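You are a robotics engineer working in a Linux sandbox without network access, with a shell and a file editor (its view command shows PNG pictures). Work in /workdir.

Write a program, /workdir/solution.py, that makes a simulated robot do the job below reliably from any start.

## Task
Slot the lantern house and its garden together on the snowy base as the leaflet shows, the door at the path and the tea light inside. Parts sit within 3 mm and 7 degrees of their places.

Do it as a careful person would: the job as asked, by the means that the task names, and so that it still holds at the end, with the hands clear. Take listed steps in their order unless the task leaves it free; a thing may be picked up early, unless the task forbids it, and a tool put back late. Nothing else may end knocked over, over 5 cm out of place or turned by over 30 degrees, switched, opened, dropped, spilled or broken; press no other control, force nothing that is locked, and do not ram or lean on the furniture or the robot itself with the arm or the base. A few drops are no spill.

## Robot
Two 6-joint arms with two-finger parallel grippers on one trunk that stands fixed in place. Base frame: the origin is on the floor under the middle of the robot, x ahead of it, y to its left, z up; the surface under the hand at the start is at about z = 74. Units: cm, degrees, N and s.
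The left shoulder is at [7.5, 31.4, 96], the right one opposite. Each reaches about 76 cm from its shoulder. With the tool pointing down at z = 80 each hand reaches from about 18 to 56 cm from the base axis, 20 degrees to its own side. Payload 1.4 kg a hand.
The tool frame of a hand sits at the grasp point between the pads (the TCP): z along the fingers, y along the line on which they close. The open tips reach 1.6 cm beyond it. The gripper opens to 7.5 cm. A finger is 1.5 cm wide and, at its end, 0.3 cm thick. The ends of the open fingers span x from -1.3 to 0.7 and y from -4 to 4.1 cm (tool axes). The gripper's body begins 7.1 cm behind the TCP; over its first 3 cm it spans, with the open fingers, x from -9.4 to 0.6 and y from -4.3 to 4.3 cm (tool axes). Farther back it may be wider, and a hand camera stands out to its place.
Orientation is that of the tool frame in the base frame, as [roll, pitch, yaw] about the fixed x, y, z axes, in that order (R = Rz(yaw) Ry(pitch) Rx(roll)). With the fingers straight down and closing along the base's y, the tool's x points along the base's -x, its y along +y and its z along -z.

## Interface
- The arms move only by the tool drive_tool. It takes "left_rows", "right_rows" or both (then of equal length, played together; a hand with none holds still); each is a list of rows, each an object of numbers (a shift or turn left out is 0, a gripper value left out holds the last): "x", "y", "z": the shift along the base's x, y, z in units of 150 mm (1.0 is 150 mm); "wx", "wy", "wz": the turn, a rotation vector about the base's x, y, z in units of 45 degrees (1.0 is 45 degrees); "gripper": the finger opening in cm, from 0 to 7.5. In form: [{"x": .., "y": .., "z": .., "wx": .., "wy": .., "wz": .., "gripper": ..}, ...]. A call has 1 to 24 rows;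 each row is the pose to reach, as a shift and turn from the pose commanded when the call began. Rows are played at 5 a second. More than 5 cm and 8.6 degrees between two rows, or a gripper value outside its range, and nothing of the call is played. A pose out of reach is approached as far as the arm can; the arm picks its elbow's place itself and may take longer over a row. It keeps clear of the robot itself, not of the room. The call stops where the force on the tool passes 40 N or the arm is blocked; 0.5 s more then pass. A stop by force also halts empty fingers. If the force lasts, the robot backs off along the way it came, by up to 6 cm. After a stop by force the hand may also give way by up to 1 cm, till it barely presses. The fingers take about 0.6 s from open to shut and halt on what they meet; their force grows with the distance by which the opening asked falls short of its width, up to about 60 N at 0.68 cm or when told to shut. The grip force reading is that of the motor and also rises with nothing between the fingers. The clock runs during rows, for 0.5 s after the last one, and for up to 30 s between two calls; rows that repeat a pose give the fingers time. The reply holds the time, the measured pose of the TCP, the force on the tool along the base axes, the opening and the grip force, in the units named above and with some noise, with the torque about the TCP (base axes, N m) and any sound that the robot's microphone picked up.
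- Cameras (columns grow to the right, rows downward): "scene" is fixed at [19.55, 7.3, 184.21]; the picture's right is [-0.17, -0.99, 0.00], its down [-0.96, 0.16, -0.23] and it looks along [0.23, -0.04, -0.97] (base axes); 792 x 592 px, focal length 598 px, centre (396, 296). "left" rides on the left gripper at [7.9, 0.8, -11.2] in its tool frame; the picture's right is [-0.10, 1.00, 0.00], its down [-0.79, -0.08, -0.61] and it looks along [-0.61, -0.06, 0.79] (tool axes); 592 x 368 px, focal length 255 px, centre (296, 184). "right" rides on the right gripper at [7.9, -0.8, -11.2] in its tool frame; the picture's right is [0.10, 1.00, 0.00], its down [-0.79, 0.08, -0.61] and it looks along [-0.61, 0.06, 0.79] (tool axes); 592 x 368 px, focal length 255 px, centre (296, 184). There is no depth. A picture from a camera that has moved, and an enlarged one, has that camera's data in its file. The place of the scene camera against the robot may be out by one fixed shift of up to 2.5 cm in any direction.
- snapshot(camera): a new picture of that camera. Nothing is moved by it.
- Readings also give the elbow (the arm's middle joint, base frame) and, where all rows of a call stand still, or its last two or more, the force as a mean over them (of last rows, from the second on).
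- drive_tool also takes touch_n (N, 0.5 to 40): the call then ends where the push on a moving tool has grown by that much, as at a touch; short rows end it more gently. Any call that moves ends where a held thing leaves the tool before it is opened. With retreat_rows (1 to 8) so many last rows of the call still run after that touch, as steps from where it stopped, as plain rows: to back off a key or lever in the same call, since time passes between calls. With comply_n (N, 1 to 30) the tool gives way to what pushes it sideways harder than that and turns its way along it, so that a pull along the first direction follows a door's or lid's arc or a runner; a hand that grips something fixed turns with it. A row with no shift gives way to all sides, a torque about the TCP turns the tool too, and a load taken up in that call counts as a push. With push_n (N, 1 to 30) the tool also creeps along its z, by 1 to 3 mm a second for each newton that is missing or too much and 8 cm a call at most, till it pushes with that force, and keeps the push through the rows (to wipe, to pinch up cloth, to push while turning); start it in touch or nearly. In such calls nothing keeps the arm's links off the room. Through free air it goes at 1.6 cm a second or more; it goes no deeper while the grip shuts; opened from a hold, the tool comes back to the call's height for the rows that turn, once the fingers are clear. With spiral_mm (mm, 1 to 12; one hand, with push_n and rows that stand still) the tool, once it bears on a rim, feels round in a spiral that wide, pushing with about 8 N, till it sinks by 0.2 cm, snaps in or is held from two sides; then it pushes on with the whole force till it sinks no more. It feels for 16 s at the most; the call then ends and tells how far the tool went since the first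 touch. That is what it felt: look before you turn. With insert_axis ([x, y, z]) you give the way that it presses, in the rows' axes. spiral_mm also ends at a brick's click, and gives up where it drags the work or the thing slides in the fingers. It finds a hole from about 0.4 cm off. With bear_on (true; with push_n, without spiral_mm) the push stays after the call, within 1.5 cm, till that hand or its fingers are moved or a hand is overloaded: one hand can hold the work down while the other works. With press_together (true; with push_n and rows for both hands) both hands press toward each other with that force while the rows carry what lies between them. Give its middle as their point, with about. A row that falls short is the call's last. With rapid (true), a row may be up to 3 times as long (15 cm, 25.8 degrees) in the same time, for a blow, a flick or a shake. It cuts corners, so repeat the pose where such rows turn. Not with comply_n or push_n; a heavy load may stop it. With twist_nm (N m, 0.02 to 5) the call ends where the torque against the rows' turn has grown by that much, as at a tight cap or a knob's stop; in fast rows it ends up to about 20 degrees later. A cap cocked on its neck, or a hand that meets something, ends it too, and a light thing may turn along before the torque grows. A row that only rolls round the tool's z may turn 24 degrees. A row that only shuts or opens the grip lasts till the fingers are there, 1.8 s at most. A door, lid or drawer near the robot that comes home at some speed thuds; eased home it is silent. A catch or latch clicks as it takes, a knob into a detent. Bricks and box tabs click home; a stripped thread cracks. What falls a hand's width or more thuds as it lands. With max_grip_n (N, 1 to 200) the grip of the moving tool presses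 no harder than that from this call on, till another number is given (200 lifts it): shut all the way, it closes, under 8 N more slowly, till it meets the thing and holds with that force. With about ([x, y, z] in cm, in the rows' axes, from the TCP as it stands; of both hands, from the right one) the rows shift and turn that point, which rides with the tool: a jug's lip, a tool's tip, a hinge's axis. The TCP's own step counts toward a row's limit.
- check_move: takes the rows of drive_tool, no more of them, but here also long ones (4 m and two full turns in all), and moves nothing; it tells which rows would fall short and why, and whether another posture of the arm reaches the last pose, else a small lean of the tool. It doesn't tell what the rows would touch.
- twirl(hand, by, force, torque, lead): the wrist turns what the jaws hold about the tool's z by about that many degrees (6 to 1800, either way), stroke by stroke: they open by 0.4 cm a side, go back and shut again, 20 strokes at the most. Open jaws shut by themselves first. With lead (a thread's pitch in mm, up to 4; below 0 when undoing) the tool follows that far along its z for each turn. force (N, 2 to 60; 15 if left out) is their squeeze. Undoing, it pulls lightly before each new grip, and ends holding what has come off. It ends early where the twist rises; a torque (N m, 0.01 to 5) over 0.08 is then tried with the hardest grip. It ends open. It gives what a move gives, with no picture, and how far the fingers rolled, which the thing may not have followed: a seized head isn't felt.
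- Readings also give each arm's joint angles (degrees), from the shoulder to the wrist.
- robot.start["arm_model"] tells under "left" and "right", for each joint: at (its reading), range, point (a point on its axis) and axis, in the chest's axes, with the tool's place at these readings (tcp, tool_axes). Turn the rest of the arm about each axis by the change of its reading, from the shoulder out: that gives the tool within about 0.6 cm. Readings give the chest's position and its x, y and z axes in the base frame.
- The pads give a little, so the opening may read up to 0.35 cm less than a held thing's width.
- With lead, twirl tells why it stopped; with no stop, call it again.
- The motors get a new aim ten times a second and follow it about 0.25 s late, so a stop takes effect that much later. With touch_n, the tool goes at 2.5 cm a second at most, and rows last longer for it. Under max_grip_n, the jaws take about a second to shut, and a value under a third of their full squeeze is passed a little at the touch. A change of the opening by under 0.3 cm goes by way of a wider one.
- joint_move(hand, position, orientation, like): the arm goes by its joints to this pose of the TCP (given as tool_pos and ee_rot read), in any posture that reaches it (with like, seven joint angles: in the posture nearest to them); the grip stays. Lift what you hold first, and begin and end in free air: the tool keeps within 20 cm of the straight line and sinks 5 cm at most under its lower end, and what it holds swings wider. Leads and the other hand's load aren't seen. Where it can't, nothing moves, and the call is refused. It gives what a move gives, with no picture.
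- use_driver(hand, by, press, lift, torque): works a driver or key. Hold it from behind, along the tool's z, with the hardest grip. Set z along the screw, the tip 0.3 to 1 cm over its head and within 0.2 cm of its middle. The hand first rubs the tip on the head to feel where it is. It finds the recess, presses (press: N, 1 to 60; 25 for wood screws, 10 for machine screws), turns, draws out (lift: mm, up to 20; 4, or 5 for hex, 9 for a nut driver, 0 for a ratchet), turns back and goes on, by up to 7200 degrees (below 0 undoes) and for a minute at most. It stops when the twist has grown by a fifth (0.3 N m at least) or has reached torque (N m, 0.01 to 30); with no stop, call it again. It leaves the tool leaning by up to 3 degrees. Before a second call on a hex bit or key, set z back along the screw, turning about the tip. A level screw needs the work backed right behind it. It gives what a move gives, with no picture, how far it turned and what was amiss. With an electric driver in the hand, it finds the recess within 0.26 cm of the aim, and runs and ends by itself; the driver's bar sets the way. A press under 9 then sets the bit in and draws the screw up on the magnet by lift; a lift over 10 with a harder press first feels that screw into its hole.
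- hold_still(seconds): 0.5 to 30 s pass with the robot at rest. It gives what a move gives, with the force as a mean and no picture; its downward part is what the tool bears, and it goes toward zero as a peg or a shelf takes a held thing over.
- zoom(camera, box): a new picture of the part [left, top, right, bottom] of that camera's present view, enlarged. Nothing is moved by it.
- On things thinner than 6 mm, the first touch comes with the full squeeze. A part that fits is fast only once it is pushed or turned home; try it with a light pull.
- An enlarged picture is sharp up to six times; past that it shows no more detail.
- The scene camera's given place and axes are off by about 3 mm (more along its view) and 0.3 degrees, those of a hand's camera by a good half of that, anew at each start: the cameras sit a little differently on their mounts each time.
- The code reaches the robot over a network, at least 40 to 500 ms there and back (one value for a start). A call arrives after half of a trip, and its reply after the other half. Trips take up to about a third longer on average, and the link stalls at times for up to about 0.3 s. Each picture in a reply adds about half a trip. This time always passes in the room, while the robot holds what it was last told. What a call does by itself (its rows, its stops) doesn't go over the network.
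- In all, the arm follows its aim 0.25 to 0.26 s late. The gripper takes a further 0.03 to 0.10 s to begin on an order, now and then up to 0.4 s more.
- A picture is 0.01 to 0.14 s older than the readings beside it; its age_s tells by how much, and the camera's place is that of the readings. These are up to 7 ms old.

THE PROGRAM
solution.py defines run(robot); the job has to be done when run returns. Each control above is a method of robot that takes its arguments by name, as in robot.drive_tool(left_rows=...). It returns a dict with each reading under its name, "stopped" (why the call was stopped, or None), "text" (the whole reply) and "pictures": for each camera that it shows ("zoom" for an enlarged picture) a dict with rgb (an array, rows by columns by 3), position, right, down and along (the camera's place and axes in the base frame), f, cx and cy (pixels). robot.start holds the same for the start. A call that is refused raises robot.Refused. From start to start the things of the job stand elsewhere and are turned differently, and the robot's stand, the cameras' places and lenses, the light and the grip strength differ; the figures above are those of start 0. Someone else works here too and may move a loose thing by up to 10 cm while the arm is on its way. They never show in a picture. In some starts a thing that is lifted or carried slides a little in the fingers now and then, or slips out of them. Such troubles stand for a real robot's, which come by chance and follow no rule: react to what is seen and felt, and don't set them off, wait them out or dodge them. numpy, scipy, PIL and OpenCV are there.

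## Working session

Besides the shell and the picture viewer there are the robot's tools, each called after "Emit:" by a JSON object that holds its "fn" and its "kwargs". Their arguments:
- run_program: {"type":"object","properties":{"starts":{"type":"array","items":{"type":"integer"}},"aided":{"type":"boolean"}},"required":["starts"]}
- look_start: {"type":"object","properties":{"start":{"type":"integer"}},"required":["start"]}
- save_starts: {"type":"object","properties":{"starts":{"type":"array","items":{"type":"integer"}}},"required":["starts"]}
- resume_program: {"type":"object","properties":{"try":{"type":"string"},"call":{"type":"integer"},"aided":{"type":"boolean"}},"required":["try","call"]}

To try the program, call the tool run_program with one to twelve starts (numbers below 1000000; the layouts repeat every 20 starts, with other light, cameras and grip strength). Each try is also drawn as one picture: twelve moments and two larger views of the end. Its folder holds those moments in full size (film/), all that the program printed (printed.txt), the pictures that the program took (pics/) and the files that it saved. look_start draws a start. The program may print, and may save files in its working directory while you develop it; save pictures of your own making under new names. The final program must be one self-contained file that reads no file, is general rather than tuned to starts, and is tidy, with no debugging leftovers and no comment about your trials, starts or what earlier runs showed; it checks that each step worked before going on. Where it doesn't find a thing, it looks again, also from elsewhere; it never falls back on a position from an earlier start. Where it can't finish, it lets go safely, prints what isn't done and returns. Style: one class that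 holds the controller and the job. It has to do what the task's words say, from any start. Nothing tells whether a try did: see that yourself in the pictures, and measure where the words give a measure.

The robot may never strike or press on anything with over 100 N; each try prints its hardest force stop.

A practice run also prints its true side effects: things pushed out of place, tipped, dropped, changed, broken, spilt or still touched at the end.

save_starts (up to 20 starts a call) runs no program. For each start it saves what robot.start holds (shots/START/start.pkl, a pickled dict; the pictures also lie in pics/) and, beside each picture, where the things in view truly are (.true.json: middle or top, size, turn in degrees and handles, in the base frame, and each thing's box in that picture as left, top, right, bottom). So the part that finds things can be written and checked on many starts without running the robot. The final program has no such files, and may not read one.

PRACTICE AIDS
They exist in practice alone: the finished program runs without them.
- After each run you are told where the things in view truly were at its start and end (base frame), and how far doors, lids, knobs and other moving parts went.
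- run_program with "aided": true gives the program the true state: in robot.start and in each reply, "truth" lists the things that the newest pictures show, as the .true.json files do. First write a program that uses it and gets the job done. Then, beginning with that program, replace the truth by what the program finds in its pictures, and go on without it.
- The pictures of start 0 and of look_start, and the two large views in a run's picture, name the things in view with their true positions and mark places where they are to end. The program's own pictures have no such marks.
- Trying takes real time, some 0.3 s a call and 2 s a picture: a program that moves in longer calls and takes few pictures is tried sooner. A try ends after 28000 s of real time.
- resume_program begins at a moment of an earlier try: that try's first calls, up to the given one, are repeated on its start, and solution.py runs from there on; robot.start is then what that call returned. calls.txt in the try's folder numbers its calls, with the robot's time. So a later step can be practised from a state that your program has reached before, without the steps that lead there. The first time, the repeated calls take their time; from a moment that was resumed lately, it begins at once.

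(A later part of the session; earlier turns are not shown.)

```bash
cd /workdir && cat src/e_control.py
```

```text
# ------------------------------------------------------------------------------- the controller

# What is unknown of each arm: its joints' zeros, their passing play, and the pose of its shoulder.
JOINT_ZEROS, JOINT_PLAY = [1.5, 1.0, 1.5, 3.5, 2.0, 2.0], [0.12, 0.12, 0.18, 0.25, 0.25, 0.15]
SHOULDER_POSE, STAND_POSE, JITTER = [1.2, 0.4, 0.6, 0.4, 0.9, 0.1], [20, 20, 10], np.repeat([0.03, 0.08], 3)
# Hand poses in the robot's frame, for the left side: x, y, z, heading, tilt.
PARK, AGAINST_WALL = (23, 47, 100, 0, 5), (30, 47, 102, 0, 30)
OUTLOOKS = [(26, 22, 100, -25, 0), (42, 20, 100, -10, 10), (30, 20, 99, -70, 0), (36, 12, 98, 45, 10)]
WATCH_POSTS = np.array([(x, y, 98) for x in (22, 30, 38, 46) for y in (2, 14, 26, 38, 50)])
LEAFLET_PLACE = shift(22.5, 0, TABLE_Z)
MEETING_PLACE = (26, -8, 89), (40, 8, 97)
GRIP_FORCE, FULL_FORCE, TOUCH, LET_GO, WIDE = 35, 200, 7, 1.1, 2.2
NO_WAY, PATIENCE = 1e3, 18
FUMBLES = [(0, 0), (0, 0), (0, 0.12), (0, -0.12), (0.12, 0), (-0.12, 0)]


def cheapest(costs, count):
    """The indices of up to so many of the least costs that are possible at all."""
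    return np.argsort(costs)[:min((costs < NO_WAY).sum(), count)]


def cheaper(way, other):
    return other if other.cost < way.cost else way


def lowest(bodies):
    """The height of the lowest point of the bodies, each a shape with a series of poses."""
    return np.min([apply(poses, model.corners)[..., 2].min(1) for model, poses in bodies], 0)


class Builder:
    """Holds the robot, what is known of the things around it, and the job."""

    def __init__(self, robot):
        self.robot, self.reply = robot, robot.start
        self.errors = np.r_[-ARM_REACH, np.zeros(38)]
        self.doubt = np.diag(np.square(STAND_POSE + 2 * (JOINT_ZEROS + JOINT_PLAY + SHOULDER_POSE)))
        self.board, self.trunk = thing('board', board_shape()), thing('trunk', trunk_shape())
        self.leaflet = thing('leaflet', leaflet_shape(), LEAFLET_PLACE)
        self.parts = {item.name: item for item in make_parts()}
        self.base, self.base_placed, self.glances = self.parts['base'], False, []
        self.arms = [self.make_arm(hand, 3 + 18 * i) for i, hand in enumerate(SIDE)]
        self.frames = {**self.parts, 'board': self.board}
        self.update_arms()

    def make_arm(self, hand, first):
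        tool = thing(hand + ' hand', hand_shape())
        mount = inv(self.reading(hand)) @ camera_pose(self.reply['pictures'][hand])
        return Record(hand=hand, first=first, tool=tool, mount=mount, camera=thing('camera', None, mount, tool),
                      fingers=[thing('finger', finger_shape(side), parent=tool) for side in (1, -1)],
                      command=self.reading(hand), read=self.reading(hand), skew=np.eye(4), gap=0.0, parked=False,
                      load=None, width=0.0, origin=None, close_ups=[])

    # ---- where the hands truly are

    def reading(self, hand):
        pose = shift(*self.reply[hand + '_tool_pos'])
        pose[:3, :3] = Rotation.from_euler('xyz', self.reply[hand + '_ee_rot'], degrees=True).as_matrix()
        return pose

    @staticmethod
    def arm_errors(arm, errors):
        """The true place of the arm's foot, and what is to be added to its joint readings."""
        own = errors[..., arm.first:arm.first + 18]
        shoulder = shift(SHOULDER_X, SIDE[arm.hand] * SHOULDER_Y, SHOULDER_Z)
        stand = planar(errors[..., 0], errors[..., 1], -BOARD_OVER_FLOOR, errors[..., 2])
        return stand @ shoulder @ from_vector(own[..., 12:]) @ inv(shoulder), own[..., :6] + own[..., 6:12]

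    def true_pose(self, arm, joints, errors=None):
        foot, offsets = self.arm_errors(arm, self.errors if errors is None else errors)
        return foot @ forward(arm.hand, joints + offsets)

    def joints_for(self, arm, poses):
        foot, offsets = self.arm_errors(arm, self.errors)
        return inverse(arm.hand, inv(foot) @ poses, JOINT_LOW[2] + 1 + offsets[2]) - offsets

    def within_limits(self, arm, poses):
        return self.joints_for(arm, poses).clip(JOINT_LOW + 1, JOINT_HIGH - 1)

    def aim(self, arm):
        return self.true_pose(arm, inverse(arm.hand, arm.command))

    def update_arms(self):
        self.trunk.pose = planar(*self.errors[:2], -BOARD_OVER_FLOOR, self.errors[2])
        for arm in self.arms:
            arm.gap = self.reply[arm.hand + '_finger_gap']
            arm.tool.pose = self.true_pose(arm, inverse(arm.hand, arm.read))
            for finger, side in zip(arm.fingers, (1, -1)):
                finger.pose = shift(y=side * arm.gap / 2)

    def sensitivity(self, arm):
        """The predicted pose of the hand and its derivative by the errors."""
        steps = np.vstack([np.zeros(39), np.eye(39) * 0.01])
        poses = self.true_pose(arm, inverse(arm.hand, arm.read), self.errors + steps)
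        return poses[0], to_vector(inv(poses[0]) @ poses[1:]).T / 0.01

    def hand_doubt(self, arm):
        slope = self.sensitivity(arm)[1]
        return slope @ self.doubt @ slope.T + np.diag(JITTER ** 2)

    def learn(self, arm, covariance):
        """Corrects the arm's errors by the pose in which the hand has just been seen (a Kalman step)."""
        before = self.errors
        for _ in range(4):
            (predicted, slope), expected = self.sensitivity(arm), self.hand_doubt(arm)
            miss = to_vector(inv(predicted) @ arm.tool.pose) + slope @ (self.errors - before)
            gain = self.doubt @ slope.T @ np.linalg.inv(expected)
            self.errors = before + gain @ miss
        self.doubt = self.doubt - gain @ (expected - covariance) @ gain.T

    def forget_play(self, arm, distance):
        play, keep = np.arange(arm.first + 6, arm.first + 12), np.ones(39)
        keep[play] = np.exp(-0.1 - distance / 12)
        self.errors, self.doubt = self.errors * keep, self.doubt * np.outer(keep, keep)
        self.doubt[play, play] += (1 - keep[play] ** 2) * np.square(JOINT_PLAY)

    # ---- moving

    def call(self, arm, rows, **options):
        self.reply = self.robot.drive_tool(**{arm.hand + '_rows': rows}, **options)
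        for each in self.arms:
            each.read = self.reading(each.hand) @ each.skew
        self.update_arms()
        return self.reply['stopped']

    def command_after(self, arm, goal, stopped):
        """The pose from which the next call's rows will count."""
        reached = self.reading(arm.hand)
        if "row's line" in stopped:
            line = between(arm.command, goal, np.linspace(0, 1, 400))
            return line[apart(line, reached)[0].argmin()]
        return reached if stopped or 'out of reach' in self.reply['text'] else goal

    def play(self, arm, joints, **options):
        """Drives through these joint angles, at least one row each. Returns why it stopped, if it did."""
        commands = rows_through(arm.hand, np.vstack([inverse(arm.hand, arm.command), joints]))
        self.forget_play(arm, apart(arm.command, commands[-1])[0])
        arm.parked, arm.close_ups = False, []
        for chunk in np.array_split(commands, (len(commands) + 23) // 24):
            steps = np.c_[(chunk - arm.command)[:, :3, 3] / 15, to_vector(chunk @ inv(arm.command))[:, 3:] / 45]
            stopped = self.call(arm, [dict(zip(('x', 'y', 'z', 'wx', 'wy', 'wz'), row)) for row in steps.tolist()], **options)
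            arm.command = self.command_after(arm, chunk[-1], stopped or '')
            if arm.load and (arm.gap < max(arm.width - 0.7, 0.08) or 'left the tool' in (stopped or '')):
                item, arm.load = arm.load, None
                lose(item)
                raise InterruptedError(f'the {item.name} slipped out of the fingers')
            if stopped:
                return stopped
        return None

    def move(self, arm, goal, step=1.0, **options):
        """Goes straight to a true pose, by that many cm a row."""
        start = self.aim(arm)
        return self.play(arm, self.within_limits(arm, between(start, goal, row_shares(start, goal, step, 3 * step))), **options)

    def swing(self, arm, joints):
        """Goes in the joints to these angles; it starts and ends gently, as the links would swing on."""
        start = inverse(arm.hand, arm.command)
        rows = np.arange(len(rows_through(arm.hand, [start, joints])) + 3)
        way = np.cumsum(np.minimum(np.minimum(rows + 1, rows[::-1] + 0.5), 3))
        stopped = self.play(arm, start + np.outer(way / way[-1], joints - start))
        if stopped and apart(arm.read, forward(arm.hand, joints))[0] > 2.5:
            raise InterruptedError(f'the {arm.hand} arm was stopped on its way')

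    def set_fingers(self, arm, opening, force=GRIP_FORCE):
        return self.call(arm, [{'gripper': float(min(opening, 7.5))}], max_grip_n=force)

    def other(self, arm):
        return self.arms[arm is self.arms[0]]

    def holder(self, item):
        return next((arm for arm in self.arms if arm.load is item), None)

    def found(self):
        return [item for item in self.parts.values() if present(item)]

    def landmarks(self):
        return self.found() + [self.board]

    def things(self):
        hands = [piece for arm in self.arms for piece in [arm.tool] + arm.fingers]
        return hands + self.landmarks() + [self.leaflet, self.trunk]

    def obstacles(self, arm):
        return [item for item in self.things() if not rides_on(item, arm.tool)]

    @staticmethod
    def room(bodies, others):
        """The least gap between the bodies and the others or the table."""
        gaps = [clearance(model, poses, other.shape, world(other)) for model, poses in bodies for other in others]
        return np.min(gaps + [lowest(bodies) - TABLE_Z], 0)

    @staticmethod
    def hand_bodies(arm, poses, gap):
        return [(arm.tool.shape, poses)] + [(finger.shape, poses @ shift(y=side * gap / 2))
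                                            for finger, side in zip(arm.fingers, (1, -1))]

    def moving_bodies(self, arm, poses):
        load = [(arm.load.shape, poses @ arm.load.pose)] if arm.load else []
        return self.hand_bodies(arm, poses, arm.gap) + load

    def travel(self, arm, goal, alone=True):
        """Takes the hand over everything in the way to a true pose, or as near to it as the arm reaches."""
        if alone:
            self.park(self.other(arm))
        ends = np.array([self.aim(arm), self.true_pose(arm, self.within_limits(arm, goal))])
        heights = lowest(self.moving_bodies(arm, ends))
        near = norm(ends[0, :2, 3] - ends[1, :2, 3]) < 7 and apart(*ends)[1] < 20
        best = (-np.inf, None)
        for ahead, level in product((0, 9), (0, 10.5, 14.5, 18, 22)[0 if near else 1:]):
            over = self.within_limits(arm, raised(ends, np.maximum(level - heights, 0)))
            bypass = self.within_limits(arm, shift(ahead) @ self.true_pose(arm, over.mean(0)))
            corners = np.array([inverse(arm.hand, arm.command), over[0], bypass if ahead else over[0], over[1],
                                self.within_limits(arm, goal)])
            poses = self.true_pose(arm, np.vstack([np.linspace(a, b, count) for a, b, count
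                                                   in zip(corners, corners[1:], (8, 20 if ahead else 1, 30, 8))]))
            gaps = self.room(self.moving_bodies(arm, poses), self.obstacles(arm))
            need = np.min([gap + 0.15 * apart(end, poses)[0] for gap, end in zip(gaps[[0, -1]], ends)], 0)
            best = max(best, ((gaps - np.minimum(need, 1.8)).min(), corners), key=lambda trial: trial[0])
            if best[0] > -0.3:
                break
        if best[0] < -1.5:
            raise InterruptedError(f'the {arm.hand} hand has no free way')
        for before, corner in zip(best[1], best[1][1:]):
            if abs(corner - before).max() > 0.3:
                self.swing(arm, corner)

    @staticmethod
    def own_side(arm, place):
        """Joint angles for a place of the left hand, or for its mirror image."""
        x, y, z, heading, tilt = place
        return inverse(arm.hand, hand_pose(x, SIDE[arm.hand] * y, z, SIDE[arm.hand] * heading, tilt))

    def park(self, arm):
        if not arm.parked:
            self.travel(arm, self.true_pose(arm, self.own_side(arm, PARK)), alone=False)
            arm.parked = True

    # ---- looking

    def close_up(self, arm, view, points):
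        box = zoom_box(view, points)
        return make_view(self.robot.zoom(camera=arm.hand, box=box)['pictures']['zoom'], arm.camera)

    def picture(self, arm):
        picture = self.robot.snapshot(camera=arm.hand)['pictures'][arm.hand]
        arm.read = camera_pose(picture) @ inv(arm.mount)
        arm.skew = inv(self.reading(arm.hand)) @ arm.read
        self.update_arms()
        return make_view(picture, arm.camera)

    def fit_camera(self, arm):
        """Finds how the camera sits on the hand, from the outline of the fingers."""
        self.set_fingers(arm, 7.5)
        wide = self.picture(arm)
        views = [wide, self.close_up(arm, wide, apply(arm.tool.pose, [(0, -5, 1.6), (0, 5, 1.6)]))]
        things, free = [arm.tool] + arm.fingers, freedom(arm.camera, [0.25] * 3 + [0.2] * 3)
        search(wide, things, arm.fingers, free, 1000)
        refine(views, things, arm.fingers, [free], (8, 4, 3))

    def loose_things(self):
        return [item for item in self.found() if not item.parent and not in_rack(item)]

    def freedom_of(self, item, factor=1):
        """The ways in which the fingers, a slot or the ground leave the item free."""
        holder = self.holder(item)
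        if holder:
            by_edges = item.flat and holder.width > PLY
            spread = [0.1, 0.1, 0.1, 1.5, 1.5, 1.5] if by_edges else [0.1, 0, 0.1, 0.15, 1.5, 0.15]
            return freedom(item, factor * np.array(spread), holder.tool.pose @ shift(z=1.2))
        if item is self.base:
            return upright_freedom(item, 0.2 * factor, 0, 0, 0.7 * factor)
        if item.flat and item.parent or in_rack(item):
            return freedom(item, factor * np.array([0.06, 0, 0.12 if item.parent else 0, 1.0, 0.8, 0.5]))
        return upright_freedom(item, 0.2 * factor, 0 if item.parent else 0.1 * factor, 1.5 * factor, 2.0 * factor)

    def agreement(self, arm):
        """The share of the edges that agreed in the last fit, and their amount."""
        agreed, amount = np.sum([(item.share * item.amount, item.amount)
                                 for item in self.landmarks() if item is not arm.load], 0)
        return max(agreed / amount, self.board.share - 0.08) if agreed > 25 else 0, amount

    def register(self, arm, view, loose):
        """Fits the hand and the loose things to a wide view. Returns the hand's freedom, or None if nothing fits.
        Where there is nothing to see, an arm that is well known goes by its readings."""
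        things, wanted, doubt = self.things(), self.landmarks(), self.hand_doubt(arm)
        hand, vagueness = freedom(arm.tool, doubt), np.sqrt(np.trace(doubt[3:, 3:]))
        freedoms = [hand] + [self.freedom_of(item) for item in loose]
        if vagueness > 3:
            fit_board(view, hand)
        start, fits = poses_of(freedoms), []
        for attempt in range(6 if vagueness > 3 else 4):
            if attempt or vagueness > 0.8:
                spread = np.linalg.inv(np.linalg.inv(doubt * 4 ** attempt) + np.diag(np.repeat([1.5, 2.5], 3) ** -2))
                search(view, things, wanted, freedom(arm.tool, spread), 3000)
            hand.covariance = refine([view], things, wanted, freedoms, (8, 4))[:6, :6]
            share, amount = self.agreement(arm)
            if share > 0.72 or amount < 40 and vagueness < 1.5 and not attempt:
                return hand
            fits.append((share - 0.04 * min(attempt, 2), poses_of(freedoms)))
            restore(start)
        share, poses = max(fits, key=lambda fit: fit[0])
        if share < (0.6 if vagueness > 1.5 else 0.5):
            self.update_arms()
            return None
        restore(poses)
        hand.covariance = refine([view], things, wanted, freedoms, (4,))[:6, :6]
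        return hand

    def look(self, arm, loose, points=None):
        """Takes a picture, and a close-up of the points, and fits the hand's pose and the loose things' to them.
        What the other hand holds is fitted to that hand's last close-up as well.
        Returns the wide view, or None if it shows too little that is known."""
        view, other = self.picture(arm), self.other(arm)
        hand = self.register(arm, view, [item for item in loose if points is None or not item.parent])
        if hand is None:
            return None
        if points is not None:
            things, wanted = self.things(), self.landmarks()
            arm.close_ups, view.enlarged = [self.close_up(arm, view, points)], np.array(zoom_box(view, points))
            views = [each for each in other.close_ups if among(other.load, loose) and not edge_on(each, other.load)]
            views += [view] + arm.close_ups
            hand.covariance = refine(views, things, wanted, [hand] + [self.freedom_of(item) for item in loose])[:6, :6]
            for item in loose:
                if item.share < 0.65 and item.amount > 20 and not edge_on(view, item):
                    self.look_harder(views, item)
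            view.enlarged = None
        self.learn(arm, hand.covariance)
        return view

    def look_harder(self, views, item):
        """Tries whether the item fits better a little way off."""
        best = (evidence(item) + 0.15 * item.amount, item.pose, item.share, item.amount)
        start = item.pose
        for factor in (3, 7):
            item.pose = start
            search(views[-1], self.things(), [item], self.freedom_of(item, factor), 1000)
            refine(views, self.things(), [item], [self.freedom_of(item, 2)])
            if item.share > (MISFITS if self.holder(item) else FITS):
                best = max(best, (evidence(item), item.pose, item.share, item.amount), key=lambda fit: fit[0])
        _, item.pose, item.share, item.amount = best

    def check(self, arm, loose, points):
        """A close look that must find the first of the loose things in place."""
        if self.look(arm, loose, points) is None:
            raise InterruptedError(f'the {arm.hand} camera did not find its bearings')
        if loose and missing(loose[0]) and not self.holder(loose[0]):
            lose(loose[0])
            raise InterruptedError(f'the {loose[0].name} is not where it was')

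    def vantage(self, arm, item, pose):
        """The hand pose from which the camera best sees the face of the item at this pose."""
        points, busy = apply(pose, item.shape.skin[::4]), self.other(arm)
        spots = apply(self.trunk.pose, WATCH_POSTS * (1, SIDE[arm.hand], 1))
        wrist = apply(inv(self.trunk.pose) @ busy.tool.pose, [(0, 0, 0), (-4, 0, -20), (8, 0, -12)])
        aside = SIDE[arm.hand] * (apply(inv(self.trunk.pose), spots)[:, None, 1] - wrist[:, 1])
        spots = spots[aside.min(1) > min(16, aside.min(1).max() - 1)]
        ways = points.mean(0) - spots
        headings = np.degrees(np.arctan2(ways[:, 1], ways[:, 0]))[:, None] + np.repeat([-30, -15, 0, 15, 30], 5)
        posts = hand_pose(*spots.T[..., None], headings, np.tile([0, 10, 20, 32, 45], 5))
        seen = apply(inv(posts @ arm.camera.pose), points.mean(0)[None])[..., 0, :]
        off_centre = norm((seen[..., :2] / seen[..., 2:] - (0, -0.38)) / (0.8, 0.25), axis=-1)
        costs = self.reach_cost(arm, posts, 0) / 20 + off_centre ** 4 / 20
        screens, best = [each for each in self.obstacles(arm) if each is not item], []
        for post, cost in zip(posts[np.arange(len(posts)), costs.argmin(1)], costs.min(1)):
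            view = Record(camera=thing('camera', pose=post @ arm.camera.pose), f=1.0, centre=np.zeros(2), screens=[])
            way = points.mean(0) - view.camera.pose[:3, 3]
            free = cast(view, screens, project(view, points))[0] > apply(inv(view.camera.pose), points)[:, 2] - 0.3
            facing = min(abs(way @ pose[:3, 1]) / norm(way), 0.6) if item.flat or item.twin == 180 else 0.6
            best.append((free.mean() * facing - norm(way) / 300 - cost, post))
        return max(best, key=lambda trial: trial[0])[1]

    def watch(self, arm, item, pose):
        """Brings this hand to where it sees the item at this pose."""
        self.travel(arm, self.vantage(arm, item, pose), alone=False)
        self.clear_view(arm)

    def clear_view(self, arm):
        if not arm.load and arm.gap < 7:
            self.set_fingers(arm, 7.5)

    def on_table(self, points):
        before_leaflet = apply(inv(self.leaflet.pose), points)
        return inside(points, TABLE) & ((before_leaflet[:, 0] < 0.5) | (abs(before_leaflet[:, 1]) > 21))

    def over_base(self, points):
        return (abs(apply(inv(world(self.base)), points)[..., :2]) < self.base.shape.high[:2]).all(-1) & self.base.known

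    def floor(self, points):
        """How low a thing can be at these places, in a slot as well."""
        return np.where(self.over_base(points), BASE_HEIGHT - 0.8, ground(points))

    def on_sight_line(self, view, item, spot, rest):
        """The item in a rest and in all its turns, on the base or the ground, where the camera sees it at the spot."""
        pixel, lain = project(view, spot[None]), resting(item.shape, rest)
        height = apply(lain, [item.shape.centre])[0, 2]
        floor = BASE_HEIGHT if self.over_base(on_level(view, pixel, BASE_HEIGHT + height))[0] else ground(spot)
        return list(planar(*on_level(view, pixel, floor + height)[0, :2], floor, np.array(item.turns)) @ lain)

    def find_again(self, arm, view, item):
        """Tries whether a lost thing is where it was, in its rack or in its seat."""
        last = item.pose
        seats = [(each.seats[0], self.frames[each.on]) for each in STEPS if each.name == item.name]
        for item.pose, item.parent in [(last, None)] + [(item.rack, None)] * item.flat + seats:
            item.known = True
            if present(item) and inside(project(view, [middle(item)])[0], np.outer((0, 1), view.size), 15):
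                if self.look(arm, [item], corners_of(item)) and item.share > FOUND and item.amount > 45:
                    return
        item.pose, item.parent, item.known = last, None, False

    def detect(self, arm, item):
        """Searches the newest glance for a thing whose place is not known: first as it would rest on level ground,
        and then, with the help of the glances before, as it may lean anywhere."""
        view, others, last = self.glances[-1], self.landmarks(), item.pose
        spots, areas = sightings(view, others, item)
        nearness = 1 / (1 + item.seen * (norm(spots - middle(item), axis=1) / 12) ** 2)
        spots = spots[np.argsort(-areas * nearness)]
        for spot in spots[self.on_table(spots)][:3]:
            views = [view]
            if item is not self.base:
                views.append(frozen(self.close_up(arm, view, spot + 0.8 * max(item.shape.size) * AROUND), view.screens))
            clues = [colour_clue(each, others, item.shape, spot) for each in self.glances[-3:-1] + views[-1:]]
            poses = [pose for rest in item.rests for pose in self.on_sight_line(view, item, spot, rest)]
            sureness = recognise(views, clues[-1:], others, item, poses, 0.2, item.rock)
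            if sureness < 0.9 and item is not self.base and (item.seen or len(self.glances) > 4):
                poses = likely_poses(clues, item, spot, self.floor) + [item.pose]
                sureness = max(sureness, recognise(self.glances[-3:-1] + views, clues, others, item, poses, 0.3, 5))
            if sureness > 0.76:
                item.known = item.seen = True
                return
        item.pose = last

    def level_base(self):
        self.base.pose = planar(*self.base.pose[:2, 3], BASE_HEIGHT, yaw_of(self.base.pose))

    def review(self, step):
        """Judges whether the part was last seen in its place; if so, it rides on what carries it from now on."""
        item, on = self.parts[step.name], self.frames[step.on]
        pose, centre = inv(world(on)) @ world(item), [item.shape.centre]
        offset = norm(apply(step.seats, centre)[:, 0] - apply(pose, centre), axis=1)
        angle = apart(step.seats, pose)[1] if len(item.turns) > 1 else tilt_of(pose)
        fits = (offset < min(step.tolerance + 0.04 * max(item.placings - 1, 0), 0.42)) & (angle < 6.5)
        item.pose, item.parent = (pose, on) if fits.any() else (world(item), None)
        if missing(item):
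            lose(item)

    def take_stock(self, arm, view):
        """Gives up things that are no longer where they were, and searches the view for those that aren't known."""
        for item in self.parts.values():
            walled_in = item.name == 'tea light' and item.parent
            if present(item) and item.share < MISFITS and item.amount > 12 and not (walled_in or self.holder(item)):
                if self.look(arm, [item], corners_of(item)) and missing(item):
                    lose(item)
        for item in self.parts.values():
            if not item.known:
                if item.seen:
                    self.find_again(arm, view, item)
                if not item.known:
                    self.detect(arm, item)
                if item.known and item is self.base:
                    self.level_base()
                    self.base_placed = False
                elif item.known and self.base.known:
                    self.review(STEP_OF[item.name])
            if item.known and unsure(item) and item.amount > 12:
                compare_twin(self.close_up(arm, view, corners_of(item)), self.things(), item)

    def find_leaflet(self, view):
        search(view, self.things(), [self.leaflet], freedom(self.leaflet, [1.5, 4, 0, 0, 0, 7]), 2000)
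        refine([view], self.things(), [self.leaflet], [freedom(self.leaflet, [1, 1, 0, 0, 0, 2])])
        if evidence(self.leaflet) < 8 or abs(self.leaflet.pose[0, 3] - LEAFLET_PLACE[0, 3]) > 5:
            self.leaflet.pose = LEAFLET_PLACE

    def outlooks(self):
        """Arms with poses to look from: toward where things were lost, and then over the whole table."""
        for item in self.parts.values():
            side = np.sign((inv(self.trunk.pose) @ world(item))[1, 3])
            for arm in sorted(self.arms, key=lambda each: -side * SIDE[each.hand]):
                if item.seen and not item.known:
                    self.park(self.other(arm))
                    guess = lying(item, middle(item), RANDOM.uniform(0, 360), RANDOM.choice(item.rests))
                    yield arm, self.vantage(arm, item, guess)
        for place in OUTLOOKS:
            for arm in self.arms:
                aside = RANDOM.uniform(-1, 1, 5) * (3, 5, 1, 12, 4) * self.base_placed
                yield arm, self.true_pose(arm, self.own_side(arm, place + aside))

    def survey(self, least=2):
        """Looks over the table from at least so many places, and on till every part has been found."""
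        self.glances = []
        for count, (arm, pose) in enumerate(self.outlooks(), 1):
            self.travel(arm, pose)
            self.clear_view(arm)
            view = self.look(arm, self.loose_things())
            if view is None:
                self.doubt[:3, :3] += np.diag([2.0, 2.0, 3.0]) ** 2
                continue
            if self.leaflet.pose is LEAFLET_PLACE:
                self.find_leaflet(view)
            self.glances.append(frozen(view, [each for each in self.things() if not among(each, self.landmarks())]))
            self.take_stock(arm, view)
            if count >= least and all(item.known and not unsure(item) for item in self.parts.values()):
                return

    def get_ready(self):
        """Spreads the arms, and finds how the cameras sit."""
        for arm in self.arms:
            self.swing(arm, np.r_[self.own_side(arm, PARK)[0], inverse(arm.hand, arm.command)[1:]])
        for arm in self.arms:
            self.swing(arm, self.own_side(arm, AGAINST_WALL))
            self.fit_camera(arm)
```

```bash
cd /workdir && cat src/f_handling.py src/g_run.py
```

```text
    # ---- planning

    def reach_cost(self, arm, poses, rise):
        """What it costs to reach these poses and to rise from them, by the joints' limits and the hand's tilt."""
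        joints = self.joints_for(arm, np.stack([poses, raised(poses, rise)]))
        margin, stretch = joint_margin(joints).min(0), np.maximum(44 - joints[..., 2].min(0), 0) / 2
        tilt = ((180 - tilt_of(poses)) / 42) ** 2 * np.where(poses[..., 2, 0] > 0, 2, 1)
        return np.where(margin > 3, 10 / np.maximum(margin, 3) + stretch + tilt, NO_WAY)

    def reach_costs(self, poses, rise):
        return np.array([self.reach_cost(arm, poses, rise) for arm in self.arms])

    def surroundings(self, item):
        return [other for other in self.landmarks() + [self.leaflet, self.trunk] if other is not item]

    def room_cost(self, poses, opening, others):
        """What it costs to have an open hand at these poses, by how near it comes to the others."""
        body, *fingers = self.hand_bodies(self.arms[0], poses, opening)
        wide, gap = self.room([body], others), self.room(fingers, others)
        cost = 6 * np.maximum(1.3 - wide, 0) ** 2 + 2 * np.maximum(1 - gap, 0) ** 2
        return np.where(np.minimum(wide, gap) > 0.1, cost, NO_WAY)

    def with_room(self, item, costs, poses, openings, enough=40):
        """Adds the cost of the room to each arm's costs, from the cheapest on till enough are possible."""
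        least, room = costs.min(0).ravel(), np.full(costs[0].size, NO_WAY)
        poses, openings = poses.reshape(-1, 4, 4), np.broadcast_to(openings, costs[0].shape).ravel()
        rank = least.reshape(-1, costs.shape[-1]).argsort(0).argsort(0).ravel()
        order = np.argsort(least + 2 * rank)[:min((least < NO_WAY).sum(), 800)]
        for first in range(0, len(order), 80):
            some = order[first:first + 80]
            room[some] = self.room_cost(poses[some], openings[some], self.surroundings(item))
            if (room < NO_WAY).sum() >= enough:
                break
        return costs + room.reshape(costs[0].shape)

    def holds_at(self, item, grasps, pose):
        """The grasps, with what each costs each arm where the item lies at this pose."""
        picks = raised(pose @ grasps.pose, 0.25 * grasps.low)
        return grasps, self.with_room(item, grasps.cost + self.reach_costs(picks, 3), picks, grasps.opening, 200)

    def holds_now(self, item, grasps):
        holder = self.holder(item)
        if holder is None:
            return self.holds_at(item, grasps, world(item))
        return (np.rec.array([(inv(item.pose), holder.width, holder.width + LET_GO, 0, False)], GRASP),
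                np.array([[0.0 if arm is holder else NO_WAY] for arm in self.arms]))

    def seat_costs(self, step, grasps, costs, enough=40):
        """The step's goals, and the cost of reaching them for each arm, goal and grasp."""
        goals = world(self.frames[step.on]) @ step.seats
        puts = goals[:, None] @ grasps.pose
        costs = costs[..., None, :] + self.reach_costs(puts, step.entry + 1.5)
        return goals, self.with_room(self.parts[step.name], costs, puts, grasps.width + LET_GO, enough)

    def onward_costs(self, step, grasps):
        """What the step costs each arm once it holds the part with each of the grasps."""
        return self.seat_costs(step, grasps, grasps.cost, 200)[1].min(1)

    def plan(self, step, holds):
        """The cheapest way to do the step with one of these holds; it costs NO_WAY or more if there is none."""
        goals, costs = self.seat_costs(step, *holds)
        hand, goal, grasp = np.unravel_index(costs.argmin(), costs.shape)
        return Record(cost=costs.min(), step=step, arm=self.arms[hand], grasp=holds[0][grasp], goal=goals[goal])

    def free_spots(self, item, keep_clear=NO_POINTS):
        """Level places on the board or the table with room round them, the handiest first."""
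        spots = np.mgrid[-27:16:3, -45:40:3, :1].reshape(3, -1).T.astype(float)
        radius = norm(np.sort(item.shape.size)[1:]) / 2
        taken = np.vstack([apply(world(other), other.shape.skin) for other in self.found() if other is not item]
                          + [RACK_POINTS, keep_clear])
        room = KDTree(taken[:, :2]).query(spots[:, :2])[0] - radius
        level = abs((abs(spots[:, :2]) - BOARD_HALF).max(1)) > radius
        ahead = apply(inv(self.trunk.pose), spots)
        good = (room > 1.5) & level & ~self.over_base(spots) & (ahead[:, 0] > 21 + radius)
        good &= inside(spots, SAFE_GROUND, radius) & self.on_table(spots)
        order = np.argsort(norm(ahead[:, :2] - (34, 0), axis=1) / 6 - np.minimum(room, 5))
        return spots[order[good[order]], :2]

    def cheapest_at(self, poses, grasps, costs):
        """For each pose of an item, the least cost of reaching it with one of the grasps that the costs allow."""
        totals = [np.full(len(poses), NO_WAY)]
        for arm, own in zip(self.arms, costs):
            for grasp in cheapest(own, 60):
                hands = poses @ grasps.pose[grasp]
                sunk = lowest(self.hand_bodies(arm, hands, grasps.opening[grasp])) < ground(poses[:, :3, 3])
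                totals.append(own[grasp] + self.reach_cost(arm, hands, 3) + NO_WAY * sunk)
        return np.min(totals, 0)

    def plan_halt(self, item, holds, onward=None, keep_clear=NO_POINTS):
        """A way to set the item down in its rack or at a free spot, from which the onward step can be done."""
        if item.flat:
            return self.plan(step(item.name, item.rack, ALONG, 0.8, on='board'), holds)
        leans = not item.parent and apart(world(item), settled(item))[1] > 12
        poses = np.array([lying(item, spot, yaw, rest) for spot in self.free_spots(item, keep_clear)[:60:2]
                          for rest in item.rests + [item.pose] * int(leans) for yaw in range(0, 360, 30)]).reshape(-1, 4, 4)
        costs, best = self.cheapest_at(poses, *holds), Record(cost=NO_WAY)
        if onward:
            costs += self.cheapest_at(poses, item.grasps, self.onward_costs(onward, item.grasps))
        for count, index in enumerate(cheapest(costs, 300)):
            if costs[index] + count / 20 >= best.cost:
                break
            way = self.plan(step(item.name, poses[index], [0], 0.2, on='board'), holds)
            if onward and way.cost < best.cost:
                way.cost += self.plan(onward, self.holds_at(item, item.grasps, way.goal)).cost
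            best = cheaper(best, way)
        return best

    def plan_halts(self, item, holds):
        """A way to stand the item upright at a free spot, or to a halt from which that can be done."""
        places = [lying(item, spot, 0, item.rests[0]) for spot in self.free_spots(item)[:40:4]]
        if not places:
            return Record(cost=NO_WAY)
        stand = step(item.name, np.array(places), ALL_ROUND[::2], 0.2, on='board')
        way = self.plan(stand, holds) if tilt_of(world(item)) > 45 else Record(cost=NO_WAY)
        return way if way.cost < NO_WAY else self.plan_halt(item, holds, stand)

    def meeting_cost(self, arm, poses):
        """What it costs to have the hand here and to back off; the camera should have the board in view."""
        costs = np.maximum(self.reach_cost(arm, poses, 0), self.reach_cost(arm, poses @ shift(z=-6), 0))
        return costs + 6 * np.maximum((poses @ arm.camera.pose)[..., 2, 2] + 0.7, 0)

    def plan_handover(self, item, holds, takes, onward):
        """A way to pass the item to the other hand, for which each of the takes has these onward costs."""
        places = apply(self.trunk.pose, RANDOM.uniform(*MEETING_PLACE, (2500, 3)))
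        turns = Rotation.from_quat(RANDOM.normal(size=(len(places), 4))).as_rotvec(degrees=True)
        poses, best = from_vector(np.c_[places, turns]) @ shift(*-item.shape.centre), Record(cost=NO_WAY)
        others, backs = self.surroundings(item), shift(z=np.array([0, -2.5, -6]))
        poses = poses[self.room([(item.shape, poses)], others) > 2.5]
        for giver, giving, taking in zip(self.arms, holds[1], onward[::-1]):
            some = cheapest(taking, 60)
            if not len(some) or giving.min() >= NO_WAY:
                continue
            taking, some = taking[some] + self.meeting_cost(self.other(giver), poses[:, None] @ takes.pose[some]), takes[some]
            for index in cheapest(giving, 12):
                give = holds[0][index]
                costs = taking + giving[index] + self.meeting_cost(giver, poses @ give.pose)[:, None]
                costs += self.passing_cost(give, some)
                for pose, take in zip(*np.unravel_index(cheapest(costs.ravel(), 20), costs.shape)):
                    hands = poses[pose] @ np.concatenate([give.pose @ backs, some.pose[take] @ backs])
                    if costs[pose, take] < best.cost and self.room(self.hand_bodies(giver, hands, 7.5), others).min() > 1.5:
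                        best = Record(cost=costs[pose, take], step=None, arm=giver, grasp=give, goal=poses[pose], take=some[take])
        return best

    def passing_cost(self, give, takes):
        """What it costs to bring one hand to each of the takes while the other holds on, and to take that one away."""
        aloft, arm, gaps = shift(z=100), self.arms[0], []
        for out, back in ((0, 0), (0, 2.5), (0, 6), (2.5, 0)):
            giver = [thing('hand', *body) for body in self.hand_bodies(arm, aloft @ give.pose @ shift(z=-out), give.width + 0.5)]
            gaps.append(self.room(self.hand_bodies(arm, aloft @ takes.pose @ shift(z=-back), takes.width + WIDE), giver))
        gap = np.min(gaps, 0)
        return np.where(gap > 0.3, 3 * np.maximum(1.5 - gap, 0) ** 2, NO_WAY)

    def plan_route(self, goal):
        """The way to do a step, or else the first leg of a way round, by halts or by the other hand."""
        item = self.parts[goal.name]
        for grasps in (item.grasps, item.all_grasps):
            holds = self.holds_now(item, grasps)
            way = self.plan(goal, holds)
            if way.cost > (20 if item.flat else 8) and not in_rack(item):
                way = cheaper(way, self.plan_halt(item, holds, goal))
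            if not item.flat and way.cost >= NO_WAY:
                way = self.plan_halts(item, holds)
            if way.cost < NO_WAY:
                return way
        way = self.plan_handover(item, holds, item.grasps, self.onward_costs(goal, item.grasps))
        if way.cost >= NO_WAY:
            spare = item.all_grasps[~item.all_grasps.low]
            way = self.plan_handover(item, holds, spare, spare.cost + RANDOM.uniform(0, 4, (2, len(spare))))
        return way

    def rehearse(self, pose):
        """The cost of the whole building with the base at this pose, and the things that it would shut in."""
        before, total, shut_in = [(item, item.pose, item.parent) for item in self.parts.values()], 0, []
        self.base.pose = pose
        for each in STEPS:
            item = self.parts[each.name]
            holds = self.holds_now(item, item.grasps)
            cost = self.plan(each, holds).cost
            if cost > 8 and not item.flat:
                shut_in += [item] * bool(holds[1].min() >= NO_WAY)
                cost = min(cost, self.onward_costs(each, item.grasps).min() + 4)
            total += min(cost, 30)
            item.pose, item.parent = each.seats[0], self.frames[each.on]
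        for item, pose, parent in before:
            item.pose, item.parent = pose, parent
        return total, shut_in

    def base_costs(self, poses):
        """How hard the building is to reach with the base at each of these poses."""
        total = np.zeros(len(poses))
        for each in STEPS[1:]:
            item, costs = self.parts[each.name], []
            seats = (poses if each.on == 'base' else poses @ ROOF_SEAT)[:, None] @ each.seats
            for arm in self.arms:
                picks = item.grasps.cost + (self.reach_cost(arm, item.pose @ item.grasps.pose, 3) if item.flat else 0)
                some = np.argsort(picks)[:10]
                puts = self.reach_cost(arm, seats[:, :, None] @ item.grasps.pose[some], each.entry + 1.5)
                costs.append((puts + picks[some]).min((1, 2)))
            total += np.minimum(np.min(costs, 0), 30)
        return total

    def sweeps(self, path, points):
        """Whether the base comes too near to the points along this path."""
        gaps = (abs(apply(inv(path), points)[..., :2]) - self.base.shape.high[:2]).max(2).min(1)
        return gaps.min() < min(1.0, gaps[0] - 0.05) or gaps[-1] < 1.0

    def plan_asides(self, items, path):
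        """Ways to move the items clear of the base along this path."""
        swept = np.vstack([apply(path, self.base.shape.skin * grow).reshape(-1, 3) for grow in (1, (1.25, 1.35, 1))])
        return [self.plan_halt(item, self.holds_now(item, item.all_grasps), keep_clear=swept) for item in items]

    def plan_base(self):
        """Where the base is best built on, how to carry it there, and how to move things out of the way first."""
        grid = np.mgrid[-8:5:2, -6:5:2, 0:360:15].reshape(3, -1)
        goals = planar(grid[0], grid[1], BASE_HEIGHT, grid[2])
        slots = apply(goals, [(x, y, 0) for x, y, _ in SLOTS.values()])
        ahead = apply(inv(self.trunk.pose) @ goals, self.base.shape.corners)[..., 0].min(1)
        goals = goals[(abs(slots[..., 0]).max(1) < BOARD_HALF[0] - 1) & (ahead > 22)]
        distance, angle = apart(self.base.pose, goals)
        efforts, (limit, shut_in), trials = 2 + distance / 15 + angle / 120, self.rehearse(self.base.pose), 0
        best, grasps = Record(arm=None, path=self.base.pose[None], asides=[], shut_in=shut_in), self.base.grasps
        fixed = np.vstack([RACK_POINTS] + [corners_of(item) for item in self.found() if in_rack(item)])
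        for guess, effort, goal in sorted(zip(self.base_costs(goals) + efforts, efforts, goals), key=lambda trial: trial[0]):
            if guess >= limit or trials >= (8 if limit < 40 else 20):
                break
            path = between(self.base.pose, goal, np.linspace(0, 1, 13))
            if self.sweeps(path, fixed):
                continue
            blocking = [item for item in self.loose_things() if item is not self.base and self.sweeps(path, corners_of(item))]
            reach = (grasps.cost + self.reach_costs(path[:, None] @ grasps.pose, 3).max(1)) / 2 + 3 * len(blocking) + effort
            if guess + reach.min() - effort >= limit:
                continue
            (cost, shut_in), trials = self.rehearse(goal), trials + 1
            for hand, index in zip(*np.unravel_index(cheapest(reach.ravel(), 20), reach.shape)):
                hands, others = path @ grasps.pose[index], self.surroundings(self.base)
                if cost + reach[hand, index] < limit and self.room_cost(hands, grasps.opening[index], others).max() < NO_WAY:
                    asides = self.plan_asides(blocking, path)
                    if all(aside.cost < NO_WAY for aside in asides):
                        limit = cost + reach[hand, index]
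                        best = Record(arm=self.arms[hand], grasp=grasps[index], path=path, asides=asides, shut_in=shut_in)
                    break
        best.asides += [aside for aside in self.plan_asides(best.shut_in, best.path) if aside.cost < NO_WAY]
        return best

    # ---- handling

    def settle(self, arm, goal):
        """Makes up for the hand's miss of a pose. It arrives from above, so the joints rub as in the descent to come."""
        start = self.aim(arm)
        aim = tidy(goal @ inv(arm.tool.pose) @ start)
        way = [between(start, raised(aim, 0.7), row_shares(start, raised(aim, 0.7), 1.0, 3)), raised(aim, [0.7, 0.35, 0])]
        self.play(arm, self.within_limits(arm, np.concatenate(way)))

    def feel_to(self, arm, goal, step=0.4):
        """Shifts the hand to the goal's place unless it touches something. Returns the distance left."""
        for _ in range(3):
            before = arm.tool.pose[:3, 3]
            stopped = self.move(arm, shift(*(goal[:3, 3] - before)) @ self.aim(arm), step, touch_n=TOUCH)
            left, moved = norm(arm.tool.pose[:3, 3] - [goal[:3, 3], before], axis=1)
            if left < 0.15 or stopped and moved < 0.15:
                break
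        return left

    def touch_down(self, arm, depth):
        self.move(arm, raised(self.aim(arm), -depth), 0.2, touch_n=TOUCH)

    def rise(self, arm, height):
        self.move(arm, raised(self.aim(arm), height), 0.6)

    def grip(self, arm, item, grasp):
        """Brings the open fingers round the item, which may be in the other hand, and closes them on it."""
        giver, pick = self.holder(item), world(item) @ grasp.pose
        up = np.array([0, 0, 1]) - pick[2, 1] * pick[:3, 1]
        back = -pick[:3, 2] if giver or norm(up) < 0.7 else up / norm(up)
        height = ((corners_of(item) - apply(pick, [(0, 0, FINGERTIP)])) @ back).max() + 0.8
        opening, firmness = grasp.width + WIDE if giver else grasp.opening, FULL_FORCE if item is self.base else GRIP_FORCE

        def over(distance):
            return shift(*back * distance) @ world(item) @ grasp.pose

        self.travel(arm, over(height + 5), alone=not giver)
        self.set_fingers(arm, opening)
        self.check(arm, [item], corners_of(item))
        self.travel(arm, over(height + 1), alone=not giver)
        self.move(arm, over(height))
        for _ in range(4):
            self.check(arm, [item], corners_of(item) if item is not self.base else apply(over(0), 3 * AROUND))
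            miss = to_vector(inv(over(height)) @ arm.tool.pose)
            if abs(miss[1]) < 0.07 and norm(miss[:3]) < 0.2 and norm(miss[3:]) < 1.2:
                break
            self.settle(arm, over(height))
        if self.feel_to(arm, over(0)) < np.clip(0.4 * height - 0.3, 0.35, 0.7):
            if grasp.low:
                self.touch_down(arm, 0.5)
            self.look(arm, [item], apply(over(0), 3 * AROUND))
            self.set_fingers(arm, 0, firmness)
            if max(grasp.width - 0.45, 0.1) < arm.gap < grasp.width + 0.2:
                pads = shift(z=1.2)
                slide = to_vector(inv(arm.tool.pose @ pads) @ over(0) @ pads) * [1, 0, 1, 0, 1, 0]
                item.pose, item.parent = tidy(pads @ from_vector(slide) @ inv(pads) @ inv(grasp.pose)), arm.tool
                arm.load, arm.width, arm.origin = item, grasp.width, arm.tool.pose
                return
            self.set_fingers(arm, opening)
        self.move(arm, over(height))
        item.lead = 0.0
        shun(item, grasp)
        raise InterruptedError(f'the fingers missed the {item.name}')

    def take(self, arm, item, grasp):
        lift = 1.0 + (STEP_OF[item.name].entry if self.over_base(middle(item)[None])[0] else 1.0)
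        self.grip(arm, item, grasp)
        if self.feel_to(arm, raised(arm.tool.pose, lift), 0.3) > 0.6:
            self.let_go(arm, None)
            shun(item, grasp)
            raise InterruptedError(f'the {item.name} did not come free')

    def let_go(self, arm, parent):
        item, arm.load = arm.load, None
        item.parent, item.pose = parent, tidy(inv(world(parent)) @ world(item) if parent else world(item))
        self.set_fingers(arm, arm.width + LET_GO)
        self.rise(arm, max(corners_of(item)[:, 2].max() + 1.2 - apply(arm.tool.pose, [(0, 0, FINGERTIP)])[0, 2], 1.0))

    def hand_over(self, way):
        giver, taker, item = way.arm, self.other(way.arm), way.arm.load
        self.travel(giver, way.goal @ inv(item.pose))
        self.check(giver, [item], corners_of(item))
        self.grip(taker, item, way.take)
        giver.load = None
        self.set_fingers(giver, giver.width + LET_GO)
        self.move(giver, self.aim(giver) @ shift(z=-6), 0.6)
        self.park(giver)

    def put(self, way):
        """Lines the held part up over its seat, lowers it home and lets it go."""
        arm, item, step, on = way.arm, way.arm.load, way.step, self.frames[way.step.on]
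        seat, height, watcher = inv(world(on)) @ way.goal, step.entry + 0.45, self.other(arm)
        names = () if on is self.board else dict.fromkeys(('base', step.on, *step.supports))
        supports = [self.parts[name] for name in names]

        def over(level, offset=(0, 0)):
            return raised(world(on) @ seat @ shift(*offset), level) @ inv(item.pose)

        def scene():
            return np.vstack([corners_of(item), apply(world(on) @ seat, item.shape.corners)])

        self.travel(arm, over(height + 6))
        self.check(arm, supports + [item], scene())
        self.travel(arm, over(height + 1.5))
        self.watch(watcher, item, raised(world(on) @ seat, height / 2))
        for offset in FUMBLES:
            self.move(arm, over(height + 0.5))
            for _ in range(5):
                self.check(arm, supports, scene())
                self.look(watcher, [item], scene())
                miss = to_vector(inv(over(height, offset) @ item.pose) @ world(item))
                if norm(miss[:2]) < 0.06 and abs(miss[2]) < 0.2 and norm(miss[3:]) < 1.0:
                    break
                self.settle(arm, over(height, offset))
            if self.feel_to(arm, over(0.25, offset)) < 0.2:
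                self.feel_to(arm, over(-step.press, offset), 0.12)
            if arm.tool.pose[2, 3] - over(0)[2, 3] < 0.3:
                item.pose = inv(arm.tool.pose) @ world(on) @ seat
                self.let_go(arm, None if on is self.board else on)
                if on is self.board and not in_rack(item):
                    item.pose = settled(item)
                self.look(arm, supports + [item], corners_of(item))
                self.look(watcher, [item], corners_of(item))
                return
            self.rise(arm, over(height)[2, 3] - arm.tool.pose[2, 3])
        raise InterruptedError(f'the {item.name} did not go in')

    def deliver(self, item, way):
        if not way.arm.load:
            self.take(way.arm, item, way.grasp)
        if way.step:
            self.put(way)
        else:
            self.hand_over(way)

    def carry_base(self, way):
        arm = way.arm
        self.grip(arm, self.base, way.grasp)
        start = world(self.base)
        self.rise(arm, 0.9)
        path = between(start, way.path[-1], row_shares(start, way.path[-1], 0.8, 3))
        self.play(arm, self.within_limits(arm, path @ inv(start) @ self.aim(arm)))
        self.touch_down(arm, 1.2)
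        self.let_go(arm, None)
        self.level_base()
        self.rise(arm, 5)
        self.check(arm, [self.base], corners_of(self.base))

    def put_back(self, arm):
        """Lowers what the hand holds where it was taken, till it rests."""
        self.travel(arm, raised(arm.origin, 3))
        self.touch_down(arm, lowest(self.moving_bodies(arm, arm.tool.pose[None]))[0] - TABLE_Z)
        self.let_go(arm, None)

    # ---- the job

    def undone(self):
        return [each for each in STEPS if self.parts[each.name].parent is not self.frames[each.on]]

    def place_base(self):
        """Moves one thing out of the base's way, or the base to where both hands can work on it, if that is needed."""
        way = self.plan_base()
        if way.asides:
            self.deliver(self.parts[way.asides[0].step.name], way.asides[0])
        elif way.arm:
            self.carry_base(way)
        else:
            self.base_placed = True

    def advance(self):
        """One leg of the work: with what a hand holds, or else with the base, or else with the next part."""
        held, undone = [STEP_OF[arm.load.name] for arm in self.arms if arm.load], self.undone()
        step, placing = (held + undone)[0], not (self.base_placed or held) and len(undone) == len(STEPS)
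        item = self.parts[step.name]
        for needed in self.parts.values() if placing else (self.base, self.frames[step.on], item):
            if not needed.known:
                raise InterruptedError(f'the {needed.name} was not found')
        if placing:
            self.place_base()
            return
        way = self.plan_route(step) if step is undone[0] else self.plan_halt(item, self.holds_now(item, item.grasps))
        if way.cost >= NO_WAY:
            if not self.holder(item):
                lose(item)
            raise InterruptedError(f'no hand can bring the {item.name} to its place')
        self.deliver(item, way)
        if way.step is step:
            item.placings += 1
            for each in STEPS:
                if each.name in (step.name, step.on):
                    self.review(each)

    def build(self):
        """Does the steps in their order. After any trouble, and at the end, it looks round before it goes on."""
        self.get_ready()
        tries, outlooks = Counter(), 4
        while outlooks or self.undone():
            tries[len(self.undone())] += 1
            if max(tries.values()) > PATIENCE:
                raise InterruptedError('there was no headway')
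            try:
                if outlooks:
                    self.survey(outlooks)
                    outlooks = 0
                else:
                    self.advance()
                    outlooks = 0 if self.undone() else 4
            except InterruptedError as trouble:
                print(f'{trouble}; looking round')
                outlooks = max(outlooks, 2)

    def finish(self):
        """Sets down what a hand still holds, and takes both hands clear."""
        for arm in sorted(self.arms, key=lambda each: not each.load):
            try:
                if arm.load:
                    self.put_back(arm)
                self.park(arm)
            except (InterruptedError, self.robot.Refused) as trouble:
                print(trouble)


def run(robot):
    builder = Builder(robot)
    try:
        builder.build()
    except (InterruptedError, robot.Refused) as trouble:
        print(f'Stopping: {trouble}')
    builder.finish()
    undone = [each.name for each in builder.undone()]
    print('Not in place: ' + ', '.join(undone) if undone else 'The lantern house and its garden are built.')
```

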